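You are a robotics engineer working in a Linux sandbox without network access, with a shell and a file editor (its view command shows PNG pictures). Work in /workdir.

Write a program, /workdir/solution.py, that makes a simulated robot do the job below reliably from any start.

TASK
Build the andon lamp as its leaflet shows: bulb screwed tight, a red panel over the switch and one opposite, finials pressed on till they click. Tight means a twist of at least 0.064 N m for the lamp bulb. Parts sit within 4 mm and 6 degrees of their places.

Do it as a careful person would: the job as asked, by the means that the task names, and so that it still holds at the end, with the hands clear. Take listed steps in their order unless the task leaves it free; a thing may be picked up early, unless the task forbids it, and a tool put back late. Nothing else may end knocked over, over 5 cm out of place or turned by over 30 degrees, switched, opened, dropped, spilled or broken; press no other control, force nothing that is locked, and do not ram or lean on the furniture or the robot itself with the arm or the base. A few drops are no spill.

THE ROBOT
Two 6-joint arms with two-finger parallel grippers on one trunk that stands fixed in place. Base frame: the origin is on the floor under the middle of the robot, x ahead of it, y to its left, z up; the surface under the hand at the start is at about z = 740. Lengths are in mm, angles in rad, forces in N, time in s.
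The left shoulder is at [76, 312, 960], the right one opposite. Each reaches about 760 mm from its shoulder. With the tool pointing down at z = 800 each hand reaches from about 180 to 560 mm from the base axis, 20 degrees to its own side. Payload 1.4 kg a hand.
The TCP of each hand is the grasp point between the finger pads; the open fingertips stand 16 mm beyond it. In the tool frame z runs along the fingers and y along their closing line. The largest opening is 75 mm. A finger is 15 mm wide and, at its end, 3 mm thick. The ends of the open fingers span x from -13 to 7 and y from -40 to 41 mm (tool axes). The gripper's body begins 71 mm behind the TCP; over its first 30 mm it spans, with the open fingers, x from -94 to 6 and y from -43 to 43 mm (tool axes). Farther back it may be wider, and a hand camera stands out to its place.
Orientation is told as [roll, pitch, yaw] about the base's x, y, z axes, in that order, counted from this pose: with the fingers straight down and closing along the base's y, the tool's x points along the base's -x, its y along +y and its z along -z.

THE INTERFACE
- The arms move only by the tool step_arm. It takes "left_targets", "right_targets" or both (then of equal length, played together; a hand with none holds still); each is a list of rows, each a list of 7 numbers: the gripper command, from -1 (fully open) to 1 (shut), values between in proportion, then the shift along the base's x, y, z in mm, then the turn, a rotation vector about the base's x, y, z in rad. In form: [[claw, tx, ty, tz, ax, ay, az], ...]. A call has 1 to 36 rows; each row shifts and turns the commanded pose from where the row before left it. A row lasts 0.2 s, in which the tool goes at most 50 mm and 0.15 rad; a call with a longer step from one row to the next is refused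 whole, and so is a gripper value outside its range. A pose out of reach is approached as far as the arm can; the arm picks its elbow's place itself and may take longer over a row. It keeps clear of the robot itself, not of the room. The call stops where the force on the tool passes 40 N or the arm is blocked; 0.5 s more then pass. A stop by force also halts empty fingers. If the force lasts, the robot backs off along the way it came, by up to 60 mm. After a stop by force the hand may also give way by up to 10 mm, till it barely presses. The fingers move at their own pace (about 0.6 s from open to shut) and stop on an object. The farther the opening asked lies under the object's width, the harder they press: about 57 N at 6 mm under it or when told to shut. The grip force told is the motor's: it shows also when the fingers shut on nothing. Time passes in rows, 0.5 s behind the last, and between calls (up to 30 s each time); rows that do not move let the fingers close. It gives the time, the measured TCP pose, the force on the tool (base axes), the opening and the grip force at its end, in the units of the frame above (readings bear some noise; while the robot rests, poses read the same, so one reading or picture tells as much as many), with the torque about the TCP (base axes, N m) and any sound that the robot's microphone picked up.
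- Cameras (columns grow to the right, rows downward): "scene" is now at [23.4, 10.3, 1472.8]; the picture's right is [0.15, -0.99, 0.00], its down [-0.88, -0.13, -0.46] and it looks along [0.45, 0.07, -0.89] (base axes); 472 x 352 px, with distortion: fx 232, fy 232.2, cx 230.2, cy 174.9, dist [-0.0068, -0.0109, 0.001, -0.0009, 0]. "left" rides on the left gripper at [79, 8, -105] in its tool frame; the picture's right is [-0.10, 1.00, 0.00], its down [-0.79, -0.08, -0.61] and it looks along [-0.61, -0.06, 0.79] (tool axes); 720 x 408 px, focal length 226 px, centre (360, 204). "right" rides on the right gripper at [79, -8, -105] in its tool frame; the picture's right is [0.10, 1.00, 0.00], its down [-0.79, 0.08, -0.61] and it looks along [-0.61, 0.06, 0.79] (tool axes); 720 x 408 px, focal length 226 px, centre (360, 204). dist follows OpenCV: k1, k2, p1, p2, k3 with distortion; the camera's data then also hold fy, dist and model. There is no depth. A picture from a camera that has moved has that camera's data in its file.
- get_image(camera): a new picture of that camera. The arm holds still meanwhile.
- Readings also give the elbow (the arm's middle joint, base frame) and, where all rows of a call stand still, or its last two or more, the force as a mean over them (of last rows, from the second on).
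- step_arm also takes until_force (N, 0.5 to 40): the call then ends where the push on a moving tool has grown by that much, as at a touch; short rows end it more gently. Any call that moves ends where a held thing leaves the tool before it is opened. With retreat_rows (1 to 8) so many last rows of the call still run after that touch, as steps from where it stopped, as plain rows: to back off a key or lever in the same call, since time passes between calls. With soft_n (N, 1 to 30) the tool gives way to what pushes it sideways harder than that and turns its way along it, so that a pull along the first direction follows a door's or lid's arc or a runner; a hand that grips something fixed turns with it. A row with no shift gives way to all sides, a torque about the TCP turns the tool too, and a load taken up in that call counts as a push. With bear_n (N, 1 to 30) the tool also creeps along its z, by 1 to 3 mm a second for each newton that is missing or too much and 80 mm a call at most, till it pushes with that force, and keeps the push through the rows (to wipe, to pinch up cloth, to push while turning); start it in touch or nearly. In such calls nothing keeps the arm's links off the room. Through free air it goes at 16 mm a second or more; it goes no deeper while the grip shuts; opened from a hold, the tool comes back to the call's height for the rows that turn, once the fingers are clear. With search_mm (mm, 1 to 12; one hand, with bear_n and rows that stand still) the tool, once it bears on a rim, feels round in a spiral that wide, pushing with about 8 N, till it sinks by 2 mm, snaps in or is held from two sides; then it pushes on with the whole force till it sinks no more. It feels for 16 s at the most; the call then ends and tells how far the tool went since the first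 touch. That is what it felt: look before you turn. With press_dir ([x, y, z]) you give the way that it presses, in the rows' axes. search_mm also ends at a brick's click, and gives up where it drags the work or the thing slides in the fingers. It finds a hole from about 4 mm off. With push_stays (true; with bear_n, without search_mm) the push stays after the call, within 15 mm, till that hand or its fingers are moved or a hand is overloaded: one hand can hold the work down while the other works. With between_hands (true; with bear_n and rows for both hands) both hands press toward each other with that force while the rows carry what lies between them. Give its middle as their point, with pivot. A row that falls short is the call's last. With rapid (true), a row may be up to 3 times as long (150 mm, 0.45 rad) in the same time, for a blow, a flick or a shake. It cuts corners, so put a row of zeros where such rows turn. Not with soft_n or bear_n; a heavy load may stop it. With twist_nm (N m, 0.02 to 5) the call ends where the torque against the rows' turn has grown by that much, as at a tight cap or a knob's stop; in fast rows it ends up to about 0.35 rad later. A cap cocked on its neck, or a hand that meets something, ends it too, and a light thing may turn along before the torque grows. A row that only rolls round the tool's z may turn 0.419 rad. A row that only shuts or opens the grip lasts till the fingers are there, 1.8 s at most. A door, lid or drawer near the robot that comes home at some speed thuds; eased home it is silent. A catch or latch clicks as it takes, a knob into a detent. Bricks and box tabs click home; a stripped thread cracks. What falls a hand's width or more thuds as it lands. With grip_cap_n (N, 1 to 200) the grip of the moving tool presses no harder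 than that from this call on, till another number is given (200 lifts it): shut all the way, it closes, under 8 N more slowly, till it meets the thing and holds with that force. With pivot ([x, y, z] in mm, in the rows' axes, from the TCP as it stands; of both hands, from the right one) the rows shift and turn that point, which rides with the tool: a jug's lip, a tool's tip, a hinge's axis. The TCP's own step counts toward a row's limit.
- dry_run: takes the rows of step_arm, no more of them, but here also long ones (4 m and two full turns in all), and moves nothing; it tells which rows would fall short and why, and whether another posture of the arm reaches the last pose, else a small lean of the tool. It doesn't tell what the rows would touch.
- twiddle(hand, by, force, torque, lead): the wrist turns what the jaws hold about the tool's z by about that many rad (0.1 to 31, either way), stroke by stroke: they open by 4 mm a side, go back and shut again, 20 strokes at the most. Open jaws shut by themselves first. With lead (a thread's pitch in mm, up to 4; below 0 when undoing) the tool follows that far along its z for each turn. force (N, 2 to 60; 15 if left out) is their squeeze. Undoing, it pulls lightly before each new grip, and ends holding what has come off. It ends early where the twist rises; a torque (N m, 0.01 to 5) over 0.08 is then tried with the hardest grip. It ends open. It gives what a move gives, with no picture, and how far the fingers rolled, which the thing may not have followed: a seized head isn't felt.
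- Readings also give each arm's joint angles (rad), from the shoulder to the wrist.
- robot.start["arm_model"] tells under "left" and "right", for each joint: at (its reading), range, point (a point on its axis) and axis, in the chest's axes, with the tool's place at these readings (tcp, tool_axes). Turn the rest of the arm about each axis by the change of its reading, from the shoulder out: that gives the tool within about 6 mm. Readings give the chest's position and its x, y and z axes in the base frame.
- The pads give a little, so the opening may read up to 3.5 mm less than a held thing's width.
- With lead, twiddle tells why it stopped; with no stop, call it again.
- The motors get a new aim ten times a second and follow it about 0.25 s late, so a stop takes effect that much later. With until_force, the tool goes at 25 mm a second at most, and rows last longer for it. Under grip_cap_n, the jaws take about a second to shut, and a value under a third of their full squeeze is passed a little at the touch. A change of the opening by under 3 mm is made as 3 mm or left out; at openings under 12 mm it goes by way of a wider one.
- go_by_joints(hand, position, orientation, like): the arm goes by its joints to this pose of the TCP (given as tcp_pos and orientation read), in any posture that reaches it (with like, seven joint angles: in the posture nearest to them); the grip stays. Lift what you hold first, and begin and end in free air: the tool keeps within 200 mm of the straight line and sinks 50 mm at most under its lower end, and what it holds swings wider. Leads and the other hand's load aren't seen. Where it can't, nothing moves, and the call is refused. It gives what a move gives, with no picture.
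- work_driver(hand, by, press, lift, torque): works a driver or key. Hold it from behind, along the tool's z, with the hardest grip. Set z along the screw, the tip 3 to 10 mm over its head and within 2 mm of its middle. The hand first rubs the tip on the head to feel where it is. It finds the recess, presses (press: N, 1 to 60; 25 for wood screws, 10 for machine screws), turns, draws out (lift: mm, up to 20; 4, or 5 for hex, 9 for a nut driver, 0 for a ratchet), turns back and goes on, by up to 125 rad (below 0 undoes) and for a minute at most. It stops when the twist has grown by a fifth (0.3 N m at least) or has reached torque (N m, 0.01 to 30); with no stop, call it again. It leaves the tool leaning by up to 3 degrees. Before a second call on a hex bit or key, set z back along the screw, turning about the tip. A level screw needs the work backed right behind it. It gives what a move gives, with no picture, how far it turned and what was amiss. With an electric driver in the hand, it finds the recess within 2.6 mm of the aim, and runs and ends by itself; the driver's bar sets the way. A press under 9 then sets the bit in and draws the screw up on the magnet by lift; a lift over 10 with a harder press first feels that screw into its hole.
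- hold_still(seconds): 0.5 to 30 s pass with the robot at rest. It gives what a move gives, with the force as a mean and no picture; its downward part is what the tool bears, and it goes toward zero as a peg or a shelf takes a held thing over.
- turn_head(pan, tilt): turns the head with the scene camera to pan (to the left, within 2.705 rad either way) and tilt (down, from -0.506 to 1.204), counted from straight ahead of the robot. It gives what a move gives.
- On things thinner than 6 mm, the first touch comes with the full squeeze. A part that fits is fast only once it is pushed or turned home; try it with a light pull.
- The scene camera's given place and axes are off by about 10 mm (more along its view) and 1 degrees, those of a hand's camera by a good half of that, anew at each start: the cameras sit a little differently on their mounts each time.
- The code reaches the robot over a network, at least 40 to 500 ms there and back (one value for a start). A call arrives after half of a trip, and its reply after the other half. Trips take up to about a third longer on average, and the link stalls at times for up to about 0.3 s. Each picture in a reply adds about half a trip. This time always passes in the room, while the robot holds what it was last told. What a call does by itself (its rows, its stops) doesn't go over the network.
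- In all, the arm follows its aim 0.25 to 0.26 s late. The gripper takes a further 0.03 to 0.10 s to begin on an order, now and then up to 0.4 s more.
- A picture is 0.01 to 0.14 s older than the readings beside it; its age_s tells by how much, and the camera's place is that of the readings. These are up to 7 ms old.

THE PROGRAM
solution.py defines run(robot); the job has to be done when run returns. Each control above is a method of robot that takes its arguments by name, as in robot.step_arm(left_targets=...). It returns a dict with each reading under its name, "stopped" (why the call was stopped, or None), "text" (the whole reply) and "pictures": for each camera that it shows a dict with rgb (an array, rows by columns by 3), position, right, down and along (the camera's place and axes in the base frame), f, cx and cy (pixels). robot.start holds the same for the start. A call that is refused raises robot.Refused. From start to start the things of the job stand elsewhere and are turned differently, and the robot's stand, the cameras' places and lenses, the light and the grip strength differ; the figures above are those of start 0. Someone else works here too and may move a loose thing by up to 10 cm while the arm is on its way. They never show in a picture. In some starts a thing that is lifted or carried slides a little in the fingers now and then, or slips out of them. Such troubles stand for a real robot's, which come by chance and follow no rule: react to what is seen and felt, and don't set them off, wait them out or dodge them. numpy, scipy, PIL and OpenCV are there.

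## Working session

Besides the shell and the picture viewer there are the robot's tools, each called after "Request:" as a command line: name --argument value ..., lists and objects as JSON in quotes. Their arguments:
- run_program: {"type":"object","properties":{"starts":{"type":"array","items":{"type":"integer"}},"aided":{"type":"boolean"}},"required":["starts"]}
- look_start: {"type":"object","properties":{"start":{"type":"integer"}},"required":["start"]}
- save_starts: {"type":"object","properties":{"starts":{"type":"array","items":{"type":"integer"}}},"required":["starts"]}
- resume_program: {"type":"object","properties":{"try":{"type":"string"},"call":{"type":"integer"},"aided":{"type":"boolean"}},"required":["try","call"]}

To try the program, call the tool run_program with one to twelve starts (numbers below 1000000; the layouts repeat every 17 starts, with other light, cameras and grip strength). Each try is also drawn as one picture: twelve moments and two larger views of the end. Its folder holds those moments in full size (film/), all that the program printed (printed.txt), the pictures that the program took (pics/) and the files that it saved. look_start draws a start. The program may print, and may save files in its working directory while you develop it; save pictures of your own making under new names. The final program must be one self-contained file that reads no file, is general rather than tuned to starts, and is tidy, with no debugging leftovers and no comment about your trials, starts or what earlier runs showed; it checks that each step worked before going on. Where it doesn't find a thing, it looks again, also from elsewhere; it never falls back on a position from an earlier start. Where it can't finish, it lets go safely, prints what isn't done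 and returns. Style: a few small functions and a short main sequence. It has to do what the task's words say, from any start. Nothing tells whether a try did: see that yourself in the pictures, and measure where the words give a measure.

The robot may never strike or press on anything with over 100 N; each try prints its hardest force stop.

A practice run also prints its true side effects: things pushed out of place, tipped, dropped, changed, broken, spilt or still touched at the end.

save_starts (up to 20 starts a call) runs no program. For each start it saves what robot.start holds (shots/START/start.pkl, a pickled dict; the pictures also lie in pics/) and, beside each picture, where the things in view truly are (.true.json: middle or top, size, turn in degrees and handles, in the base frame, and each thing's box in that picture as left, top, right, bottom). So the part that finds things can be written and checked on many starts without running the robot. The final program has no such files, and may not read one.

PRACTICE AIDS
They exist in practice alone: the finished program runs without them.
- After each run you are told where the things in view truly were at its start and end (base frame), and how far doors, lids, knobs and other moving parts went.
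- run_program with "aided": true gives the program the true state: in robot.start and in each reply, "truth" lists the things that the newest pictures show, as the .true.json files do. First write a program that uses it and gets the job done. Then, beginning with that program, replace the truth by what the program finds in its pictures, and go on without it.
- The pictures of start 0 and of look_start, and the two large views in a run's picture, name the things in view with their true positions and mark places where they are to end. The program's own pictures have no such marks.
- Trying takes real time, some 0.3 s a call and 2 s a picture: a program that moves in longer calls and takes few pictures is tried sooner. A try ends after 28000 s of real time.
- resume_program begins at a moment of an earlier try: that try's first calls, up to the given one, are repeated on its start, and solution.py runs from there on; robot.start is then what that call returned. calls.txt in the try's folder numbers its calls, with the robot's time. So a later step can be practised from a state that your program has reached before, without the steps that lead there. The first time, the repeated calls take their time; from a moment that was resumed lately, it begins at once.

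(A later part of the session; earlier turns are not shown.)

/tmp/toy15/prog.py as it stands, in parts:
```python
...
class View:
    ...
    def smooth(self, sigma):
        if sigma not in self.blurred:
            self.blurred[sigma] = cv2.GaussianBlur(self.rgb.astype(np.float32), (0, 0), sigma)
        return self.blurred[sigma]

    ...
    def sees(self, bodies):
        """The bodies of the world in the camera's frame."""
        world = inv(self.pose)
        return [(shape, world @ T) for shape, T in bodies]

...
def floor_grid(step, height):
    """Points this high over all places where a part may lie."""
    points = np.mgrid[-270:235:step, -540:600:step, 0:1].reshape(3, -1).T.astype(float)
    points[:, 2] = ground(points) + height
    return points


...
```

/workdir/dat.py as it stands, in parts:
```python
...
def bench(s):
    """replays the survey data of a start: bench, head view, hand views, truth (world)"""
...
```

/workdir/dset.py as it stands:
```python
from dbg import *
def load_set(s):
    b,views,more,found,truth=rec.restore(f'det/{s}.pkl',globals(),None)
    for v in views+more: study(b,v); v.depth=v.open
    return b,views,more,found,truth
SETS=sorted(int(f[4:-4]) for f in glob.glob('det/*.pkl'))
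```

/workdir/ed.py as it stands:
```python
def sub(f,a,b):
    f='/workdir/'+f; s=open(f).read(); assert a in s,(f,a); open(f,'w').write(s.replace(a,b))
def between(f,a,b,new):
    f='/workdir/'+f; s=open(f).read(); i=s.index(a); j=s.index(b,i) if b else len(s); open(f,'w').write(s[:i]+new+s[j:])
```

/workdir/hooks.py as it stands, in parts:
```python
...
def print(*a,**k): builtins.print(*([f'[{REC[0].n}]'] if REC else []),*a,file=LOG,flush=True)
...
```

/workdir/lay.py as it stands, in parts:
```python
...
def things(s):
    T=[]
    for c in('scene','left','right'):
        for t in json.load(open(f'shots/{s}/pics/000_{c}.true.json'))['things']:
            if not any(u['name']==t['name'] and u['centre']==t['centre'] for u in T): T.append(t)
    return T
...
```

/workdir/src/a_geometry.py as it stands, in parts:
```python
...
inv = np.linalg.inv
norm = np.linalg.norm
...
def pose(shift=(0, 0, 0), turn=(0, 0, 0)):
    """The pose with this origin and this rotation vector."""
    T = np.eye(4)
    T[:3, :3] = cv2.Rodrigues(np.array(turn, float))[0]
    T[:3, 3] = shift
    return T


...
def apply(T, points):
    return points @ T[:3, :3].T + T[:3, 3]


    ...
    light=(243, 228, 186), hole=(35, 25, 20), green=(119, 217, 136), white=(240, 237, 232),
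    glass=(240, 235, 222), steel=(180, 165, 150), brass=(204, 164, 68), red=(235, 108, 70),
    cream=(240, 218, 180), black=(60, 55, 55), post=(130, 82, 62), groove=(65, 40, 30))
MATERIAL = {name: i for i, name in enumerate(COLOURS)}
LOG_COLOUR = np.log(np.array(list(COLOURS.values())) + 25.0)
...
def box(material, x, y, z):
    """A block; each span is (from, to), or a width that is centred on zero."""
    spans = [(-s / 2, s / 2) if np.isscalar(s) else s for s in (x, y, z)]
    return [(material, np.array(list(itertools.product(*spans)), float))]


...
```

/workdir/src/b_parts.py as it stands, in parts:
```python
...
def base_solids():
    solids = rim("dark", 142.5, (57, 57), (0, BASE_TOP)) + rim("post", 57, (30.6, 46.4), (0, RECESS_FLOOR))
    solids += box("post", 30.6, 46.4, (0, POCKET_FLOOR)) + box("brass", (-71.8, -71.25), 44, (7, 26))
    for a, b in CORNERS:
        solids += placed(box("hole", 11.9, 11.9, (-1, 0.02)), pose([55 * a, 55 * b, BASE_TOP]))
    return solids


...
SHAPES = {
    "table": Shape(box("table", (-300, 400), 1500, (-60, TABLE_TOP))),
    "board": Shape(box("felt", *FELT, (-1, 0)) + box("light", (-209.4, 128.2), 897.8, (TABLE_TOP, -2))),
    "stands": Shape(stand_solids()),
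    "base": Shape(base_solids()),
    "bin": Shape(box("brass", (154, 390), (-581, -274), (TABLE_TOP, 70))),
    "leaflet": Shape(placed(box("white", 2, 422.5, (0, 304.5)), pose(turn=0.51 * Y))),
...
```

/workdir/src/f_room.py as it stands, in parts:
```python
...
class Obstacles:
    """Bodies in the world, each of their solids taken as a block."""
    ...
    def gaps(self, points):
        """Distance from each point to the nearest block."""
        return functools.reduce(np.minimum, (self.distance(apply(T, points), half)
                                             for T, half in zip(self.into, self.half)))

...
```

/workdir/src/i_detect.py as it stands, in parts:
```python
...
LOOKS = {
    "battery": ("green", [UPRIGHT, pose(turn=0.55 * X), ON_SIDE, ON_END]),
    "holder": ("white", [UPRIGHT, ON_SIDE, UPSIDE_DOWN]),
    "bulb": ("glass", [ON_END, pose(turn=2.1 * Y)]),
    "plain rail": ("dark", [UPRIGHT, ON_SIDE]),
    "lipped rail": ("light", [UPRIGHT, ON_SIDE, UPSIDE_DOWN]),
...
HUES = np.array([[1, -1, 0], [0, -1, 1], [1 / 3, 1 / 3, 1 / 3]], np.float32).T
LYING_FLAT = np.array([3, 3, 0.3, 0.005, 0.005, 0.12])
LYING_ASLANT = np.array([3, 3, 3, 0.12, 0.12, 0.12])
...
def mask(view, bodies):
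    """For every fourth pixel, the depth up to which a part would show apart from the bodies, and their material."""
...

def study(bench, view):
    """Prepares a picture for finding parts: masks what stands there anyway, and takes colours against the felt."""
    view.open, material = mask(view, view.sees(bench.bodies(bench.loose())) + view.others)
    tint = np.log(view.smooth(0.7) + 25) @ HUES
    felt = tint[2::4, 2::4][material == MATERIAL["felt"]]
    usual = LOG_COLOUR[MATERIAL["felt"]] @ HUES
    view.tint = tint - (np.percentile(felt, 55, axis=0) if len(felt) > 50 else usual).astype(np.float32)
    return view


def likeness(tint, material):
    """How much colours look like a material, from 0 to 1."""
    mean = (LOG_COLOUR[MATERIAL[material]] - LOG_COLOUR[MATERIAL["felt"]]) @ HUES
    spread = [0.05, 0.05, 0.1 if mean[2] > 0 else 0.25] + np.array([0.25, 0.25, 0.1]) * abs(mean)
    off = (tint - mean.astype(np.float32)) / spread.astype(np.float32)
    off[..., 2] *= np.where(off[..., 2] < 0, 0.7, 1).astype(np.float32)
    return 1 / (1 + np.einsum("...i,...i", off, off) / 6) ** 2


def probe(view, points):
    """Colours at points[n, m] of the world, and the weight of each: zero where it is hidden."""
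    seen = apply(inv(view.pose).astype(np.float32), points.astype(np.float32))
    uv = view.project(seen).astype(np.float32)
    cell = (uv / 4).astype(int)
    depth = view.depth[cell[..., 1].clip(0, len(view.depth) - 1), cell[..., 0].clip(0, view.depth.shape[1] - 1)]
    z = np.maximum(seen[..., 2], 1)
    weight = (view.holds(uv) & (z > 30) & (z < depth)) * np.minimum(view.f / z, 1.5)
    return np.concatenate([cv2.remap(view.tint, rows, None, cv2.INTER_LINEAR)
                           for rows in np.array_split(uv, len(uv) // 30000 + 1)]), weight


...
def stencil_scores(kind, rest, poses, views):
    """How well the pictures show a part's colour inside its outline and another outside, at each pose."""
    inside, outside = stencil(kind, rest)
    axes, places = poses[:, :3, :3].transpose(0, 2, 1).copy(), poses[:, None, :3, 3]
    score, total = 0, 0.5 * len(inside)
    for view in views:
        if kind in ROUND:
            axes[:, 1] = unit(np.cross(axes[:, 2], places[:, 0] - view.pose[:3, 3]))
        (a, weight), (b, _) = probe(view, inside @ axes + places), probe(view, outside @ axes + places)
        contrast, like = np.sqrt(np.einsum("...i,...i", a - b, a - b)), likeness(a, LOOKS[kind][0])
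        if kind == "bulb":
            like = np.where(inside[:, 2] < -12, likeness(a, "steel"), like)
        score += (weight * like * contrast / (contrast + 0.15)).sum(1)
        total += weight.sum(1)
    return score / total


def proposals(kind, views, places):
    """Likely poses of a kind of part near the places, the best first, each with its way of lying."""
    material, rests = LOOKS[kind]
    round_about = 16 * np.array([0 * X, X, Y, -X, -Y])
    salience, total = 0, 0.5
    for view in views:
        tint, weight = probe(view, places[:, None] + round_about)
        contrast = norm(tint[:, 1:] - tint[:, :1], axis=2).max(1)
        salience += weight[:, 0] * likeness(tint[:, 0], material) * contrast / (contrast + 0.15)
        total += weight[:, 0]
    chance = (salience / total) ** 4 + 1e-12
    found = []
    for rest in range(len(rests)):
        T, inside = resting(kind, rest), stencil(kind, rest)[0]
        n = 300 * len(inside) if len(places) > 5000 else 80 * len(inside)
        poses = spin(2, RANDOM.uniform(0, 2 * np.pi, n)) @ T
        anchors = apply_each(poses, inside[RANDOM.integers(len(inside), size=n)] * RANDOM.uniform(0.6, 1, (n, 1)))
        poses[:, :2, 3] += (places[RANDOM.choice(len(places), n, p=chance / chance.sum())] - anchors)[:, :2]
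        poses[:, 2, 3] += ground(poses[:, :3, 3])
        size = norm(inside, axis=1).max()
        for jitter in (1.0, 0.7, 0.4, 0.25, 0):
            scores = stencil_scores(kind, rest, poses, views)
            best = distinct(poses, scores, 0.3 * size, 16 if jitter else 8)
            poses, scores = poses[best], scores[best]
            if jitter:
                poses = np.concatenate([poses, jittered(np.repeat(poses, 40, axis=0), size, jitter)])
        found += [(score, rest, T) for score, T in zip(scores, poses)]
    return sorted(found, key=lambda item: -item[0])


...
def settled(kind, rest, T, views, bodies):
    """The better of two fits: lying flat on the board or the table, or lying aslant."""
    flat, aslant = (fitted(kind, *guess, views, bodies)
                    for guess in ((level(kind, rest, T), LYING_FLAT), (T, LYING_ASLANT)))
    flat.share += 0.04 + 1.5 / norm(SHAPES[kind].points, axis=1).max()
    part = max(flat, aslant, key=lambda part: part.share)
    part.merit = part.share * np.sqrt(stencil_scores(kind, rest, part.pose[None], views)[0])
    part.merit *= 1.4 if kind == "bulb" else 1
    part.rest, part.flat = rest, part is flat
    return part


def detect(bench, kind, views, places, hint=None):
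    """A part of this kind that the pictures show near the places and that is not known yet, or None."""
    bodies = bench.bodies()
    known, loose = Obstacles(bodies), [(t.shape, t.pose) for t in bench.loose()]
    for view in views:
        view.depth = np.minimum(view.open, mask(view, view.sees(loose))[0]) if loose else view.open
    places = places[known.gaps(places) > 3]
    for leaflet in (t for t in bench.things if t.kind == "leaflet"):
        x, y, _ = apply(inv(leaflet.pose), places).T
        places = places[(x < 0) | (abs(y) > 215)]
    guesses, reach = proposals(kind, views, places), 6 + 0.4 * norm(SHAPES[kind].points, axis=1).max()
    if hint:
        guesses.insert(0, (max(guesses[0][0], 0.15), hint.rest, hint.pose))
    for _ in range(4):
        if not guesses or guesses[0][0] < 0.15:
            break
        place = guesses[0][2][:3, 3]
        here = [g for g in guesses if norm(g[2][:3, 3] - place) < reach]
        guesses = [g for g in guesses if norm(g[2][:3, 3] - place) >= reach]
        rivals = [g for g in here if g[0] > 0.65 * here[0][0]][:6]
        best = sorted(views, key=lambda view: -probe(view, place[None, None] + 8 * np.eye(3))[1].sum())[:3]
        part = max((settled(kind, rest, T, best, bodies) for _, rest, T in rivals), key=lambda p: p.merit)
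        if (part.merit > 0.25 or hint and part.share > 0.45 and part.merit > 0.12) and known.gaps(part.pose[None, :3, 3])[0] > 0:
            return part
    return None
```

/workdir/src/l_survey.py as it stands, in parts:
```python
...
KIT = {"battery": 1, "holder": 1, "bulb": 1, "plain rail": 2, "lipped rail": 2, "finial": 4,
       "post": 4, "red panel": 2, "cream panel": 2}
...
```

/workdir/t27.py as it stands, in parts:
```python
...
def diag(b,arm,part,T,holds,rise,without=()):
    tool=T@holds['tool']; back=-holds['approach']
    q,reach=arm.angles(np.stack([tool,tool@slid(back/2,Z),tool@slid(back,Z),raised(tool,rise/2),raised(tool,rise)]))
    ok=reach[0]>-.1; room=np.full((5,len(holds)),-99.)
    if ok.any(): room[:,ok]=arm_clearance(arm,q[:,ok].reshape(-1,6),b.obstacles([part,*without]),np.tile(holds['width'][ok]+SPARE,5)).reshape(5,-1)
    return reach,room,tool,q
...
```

```bash
cd /workdir && cp -r src /tmp/src_before_det && python - <<'EOF'
from ed import *
I='src/i_detect.py'
sub('src/a_geometry.py','brass=(204, 164, 68)','brass=(170, 122, 40)')
sub('src/b_parts.py','box("brass", (154, 390)','box("yellow", (154, 390)')
sub('src/b_parts.py','box("brass", (-71.8','box("yellow", (-71.8')
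sub('src/a_geometry.py','cream=(240, 218, 180),','cream=(240, 218, 180), yellow=(204, 164, 68),')
between(I,'def study','def probe','''def study(bench, view):
    """Prepares a picture for finding parts: masks what stands there anyway, and takes colours against the felt."""
    view.open, material = mask(view, view.sees(bench.bodies(bench.loose())) + view.others)
    colour, usual = np.log(view.smooth(0.7) + 25), LOG_COLOUR[MATERIAL["felt"]]
    felt = colour[2::4, 2::4][material == MATERIAL["felt"]]
    felt = np.percentile(felt, 55, axis=0) if len(felt) > 50 else usual
    view.tint = (colour - felt.astype(np.float32)) @ HUES
    view.palette = (np.minimum(LOG_COLOUR - usual + felt, np.log(275)) - felt) @ HUES
    return view


def likeness(view, tint, material):
    """How much colours look like a material, from 0 to 1, in plain light, in glare or in light thrown back by wood."""
    mean = view.palette[MATERIAL[material]]
    glare = 0.25 * (view.palette[MATERIAL["white"]] - mean)
    spread = [0.04, 0.04, 0.12 if mean[2] > 0 else 0.22] + np.array([0.2, 0.2, 0.1]) * abs(mean)
    cover = np.diag(spread ** 2) + np.outer(glare, glare) + np.outer(WARMTH, WARMTH)
    off = (tint - (mean + 0.3 * glare).astype(np.float32)) @ np.linalg.cholesky(inv(cover)).astype(np.float32)
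    return 1 / (1 + np.einsum("...i,...i", off, off) / 6) ** 2


''')
sub(I,'LYING_FLAT =','WARMTH = np.array([0.025, -0.045, -0.04])\nLYING_FLAT =')
sub(I,'likeness(a, LOOKS[kind][0])','likeness(view, a, LOOKS[kind][0])')
sub(I,'np.where(inside[:, 2] < -12, likeness(a, "steel"), like)','np.where(inside[:, 2] < -12, 0.3 + 0.5 * likeness(view, a, "steel"), like)')
sub(I,'likeness(tint[:, 0], material)','likeness(view, tint[:, 0], material)')
sub(I,'''    part.merit = part.share * np.sqrt(stencil_scores(kind, rest, part.pose[None], views)[0])
    part.merit *= 1.4 if kind == "bulb" else 1
''','''    part.merit = part.share * np.sqrt(0.03 + stencil_scores(kind, rest, part.pose[None], views)[0])
''')
between(I,'def detect',None,'''def detect(bench, kind, views, places, hint=None):
    """The likeliest part of this kind that the pictures show near the places and that is not known yet."""
    bodies = bench.bodies()
    known, loose = Obstacles(bodies), [(t.shape, t.pose) for t in bench.loose()]
    for view in views:
        view.depth = np.minimum(view.open, mask(view, view.sees(loose))[0]) if loose else view.open
    places = places[known.gaps(places) > 3]
    for leaflet in (t for t in bench.things if t.kind == "leaflet"):
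        x, y, _ = apply(inv(leaflet.pose), places).T
        places = places[(x < 0) | (abs(y) > 215)]
    guesses = proposals(kind, views, places) if len(places) else []
    if hint:
        guesses.insert(0, (guesses[0][0] if guesses else 0, hint.rest, hint.pose))
    found, reach = None, 6 + 0.4 * norm(SHAPES[kind].points, axis=1).max()
    for _ in range(5):
        if not guesses or found and (found.merit > SURE or guesses[0][0] < 0.1):
            break
        place = guesses[0][2][:3, 3]
        here = [g for g in guesses if norm(g[2][:3, 3] - place) < reach]
        guesses = [g for g in guesses if norm(g[2][:3, 3] - place) >= reach]
        best = sorted(views, key=lambda view: -probe(view, place[None, None] + 8 * np.eye(3))[1].sum())[:3]
        parts = [settled(kind, rest, T, best, bodies) for score, rest, T in here[:6] if score >= 0.65 * here[0][0]]
        parts = [part for part in parts if known.gaps(part.pose[None, :3, 3])[0] > 0]
        found = max(parts + [found] * bool(found), key=lambda part: part.merit, default=None)
    return found
''')
sub(I,'LYING_FLAT =','SURE, LIKELY, POSSIBLE = 0.42, 0.27, 0.13\nLYING_FLAT =')
EOF
cat > t37.py <<'EOF'
"""detector benchmark: merit of detections in turn; F = false"""
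from dset import *
kinds=sys.argv[1].split(',')
for s in map(int,sys.argv[2:]):
    b,views,more,found,truth=load_set(s); t1=time.time(); places=floor_grid(4,10); o=''
    for kind,n in KIT.items():
        if kind[:3] not in kinds: continue
        o+=' '+kind[:3]; T=[t[1] for t in truth if t[0]==kind]+[f.pose[:3,3] for f in found if f.kind==kind=='finial']
        for i in range(n+1):
            p=detect(b,kind,views,places)
            if not p: o+=' -'; break
            e=min(norm(t-p.pose[:3,3]) for t in T); o+=f" {'F' if e>25 else ''}{100*p.merit:.0f}"+(f'e{e:.0f}' if 4<e<=25 else '')
            if e>25: break
            b.things.append(p)
    print(s,'%.0fs'%(time.time()-t1),o,flush=True)
EOF
export OMP_NUM_THREADS=1; K=bat,hol,bul,pla,lip,fin; (timeout 560 python t37.py $K 1 2 4 5 6 9 12 > /tmp/a.txt 2>&1 & timeout 560 python t37.py $K 13 14 16 18 22 27 > /tmp/b.txt 2>&1; wait); cat /tmp/a.txt /tmp/b.txt | cut -c1-200
```

```text
1 45s  bat 36e7 F3 hol 54 F14 bul 27e21 F10 pla 51 59 F17 lip 53 41 F16 fin 57 57 57 61 F17
2 44s  bat 45 F14 hol 23e23 F15 bul 27 F11 pla 57 41 F12 lip 50 44 F13 fin 61 56 48 41 F14
4 46s  bat 54 F11 hol 52 F10 bul 35 F11 pla 62 43 F14 lip 62 43 F15 fin 58 52 53 56 F27
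5 44s  bat 58 F14 hol 47 F12 bul 22e9 F12 pla 60 30 F19 lip 66 51 F19 fin 51 39 57 43 F22
6 36s  bat 61 F9 hol 50 F12 bul 39 F9 pla 49 49 F20 lip 49 27 F14 fin 58 60 47 49 F22
9 40s  bat 46 F14 hol 52 F12 bul 39 F13 pla 50 55e5 F17 lip 56 50 F12 fin 61 65 49 F17
12 47s  bat 57 F13 hol 45 F14 bul 34 F9 pla 62 47 F15 lip 42 23 F16 fin 60 48 52 54 21e17
13 43s  bat 58 F13 hol 50 F11 bul F8 pla 50 61 F14 lip 60 43 F16 fin 64 63 56 42e4 F21
14 47s  bat 54 F10 hol 41 F17 bul 33 F10 pla 50 49 F18 lip 51 50 F16 fin 61 53 63 54 F17
16 51s  bat 39 F11 hol 33 F12 bul 48 F9 pla 47 43 F14 lip 56 35 F10 fin 56 52 52 43 F10
18 51s  bat 35 F9 hol 47 F11 bul 39 F11 pla 51 42 F21 lip 51 40 F20 fin 63 54 50 54 F13
22 45s  bat 42 F11 hol 43 F10 bul F11 pla 49 60 F17 lip 65 40 F16 fin 60 51 46 52e5 F17
27 49s  bat 61 F10 hol 33 F13 bul 30 F11 pla 43 40 F23 lip 27e19 F12 fin 56 59 50 46 F18
```

```bash
cd /workdir; wc -l src/*.py; cat mk.py
```

```text
   139 src/a_geometry.py
    91 src/b_parts.py
   263 src/c_vision.py
    49 src/d_kinematics.py
   202 src/e_arm.py
   140 src/f_room.py
   193 src/g_bench.py
    56 src/h_find.py
   220 src/i_detect.py
   214 src/j_plan.py
    56 src/k_seats.py
    64 src/l_survey.py
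   339 src/m_handle.py
   122 src/p_job.py
    22 src/z_main.py
  2170 total
"""mk.py -> final file; mk.py - -> with debugging; mk.py RUNDIR CALL -> for resume_program; mk.py exp.py"""
import glob,sys
s=''.join(open(f).read() for f in sorted(glob.glob('/workdir/src/[a-z]_*.py'))); a=sys.argv[1:]
if a:
    s+='\n'+open('/workdir/hooks.py').read()+(open(a[0]).read() if a[0].endswith('.py') else '')
    s+='''
_run=run
def run(robot):
    open('prog.py','w').write(open('/workdir/solution.py').read())
    REC.append(rec.Rec(robot))
    try: _run(REC[0])
    except SystemExit: pass
    except Exception: print(traceback.format_exc()); builtins.print('CRASH')
'''
else: s=''.join(l for l in s.splitlines(True) if '#dbg' not in l)
open('/workdir/solution.py','w').write(s); compile(s,'solution.py','exec'); print(s.count('\n'),'lines')
```

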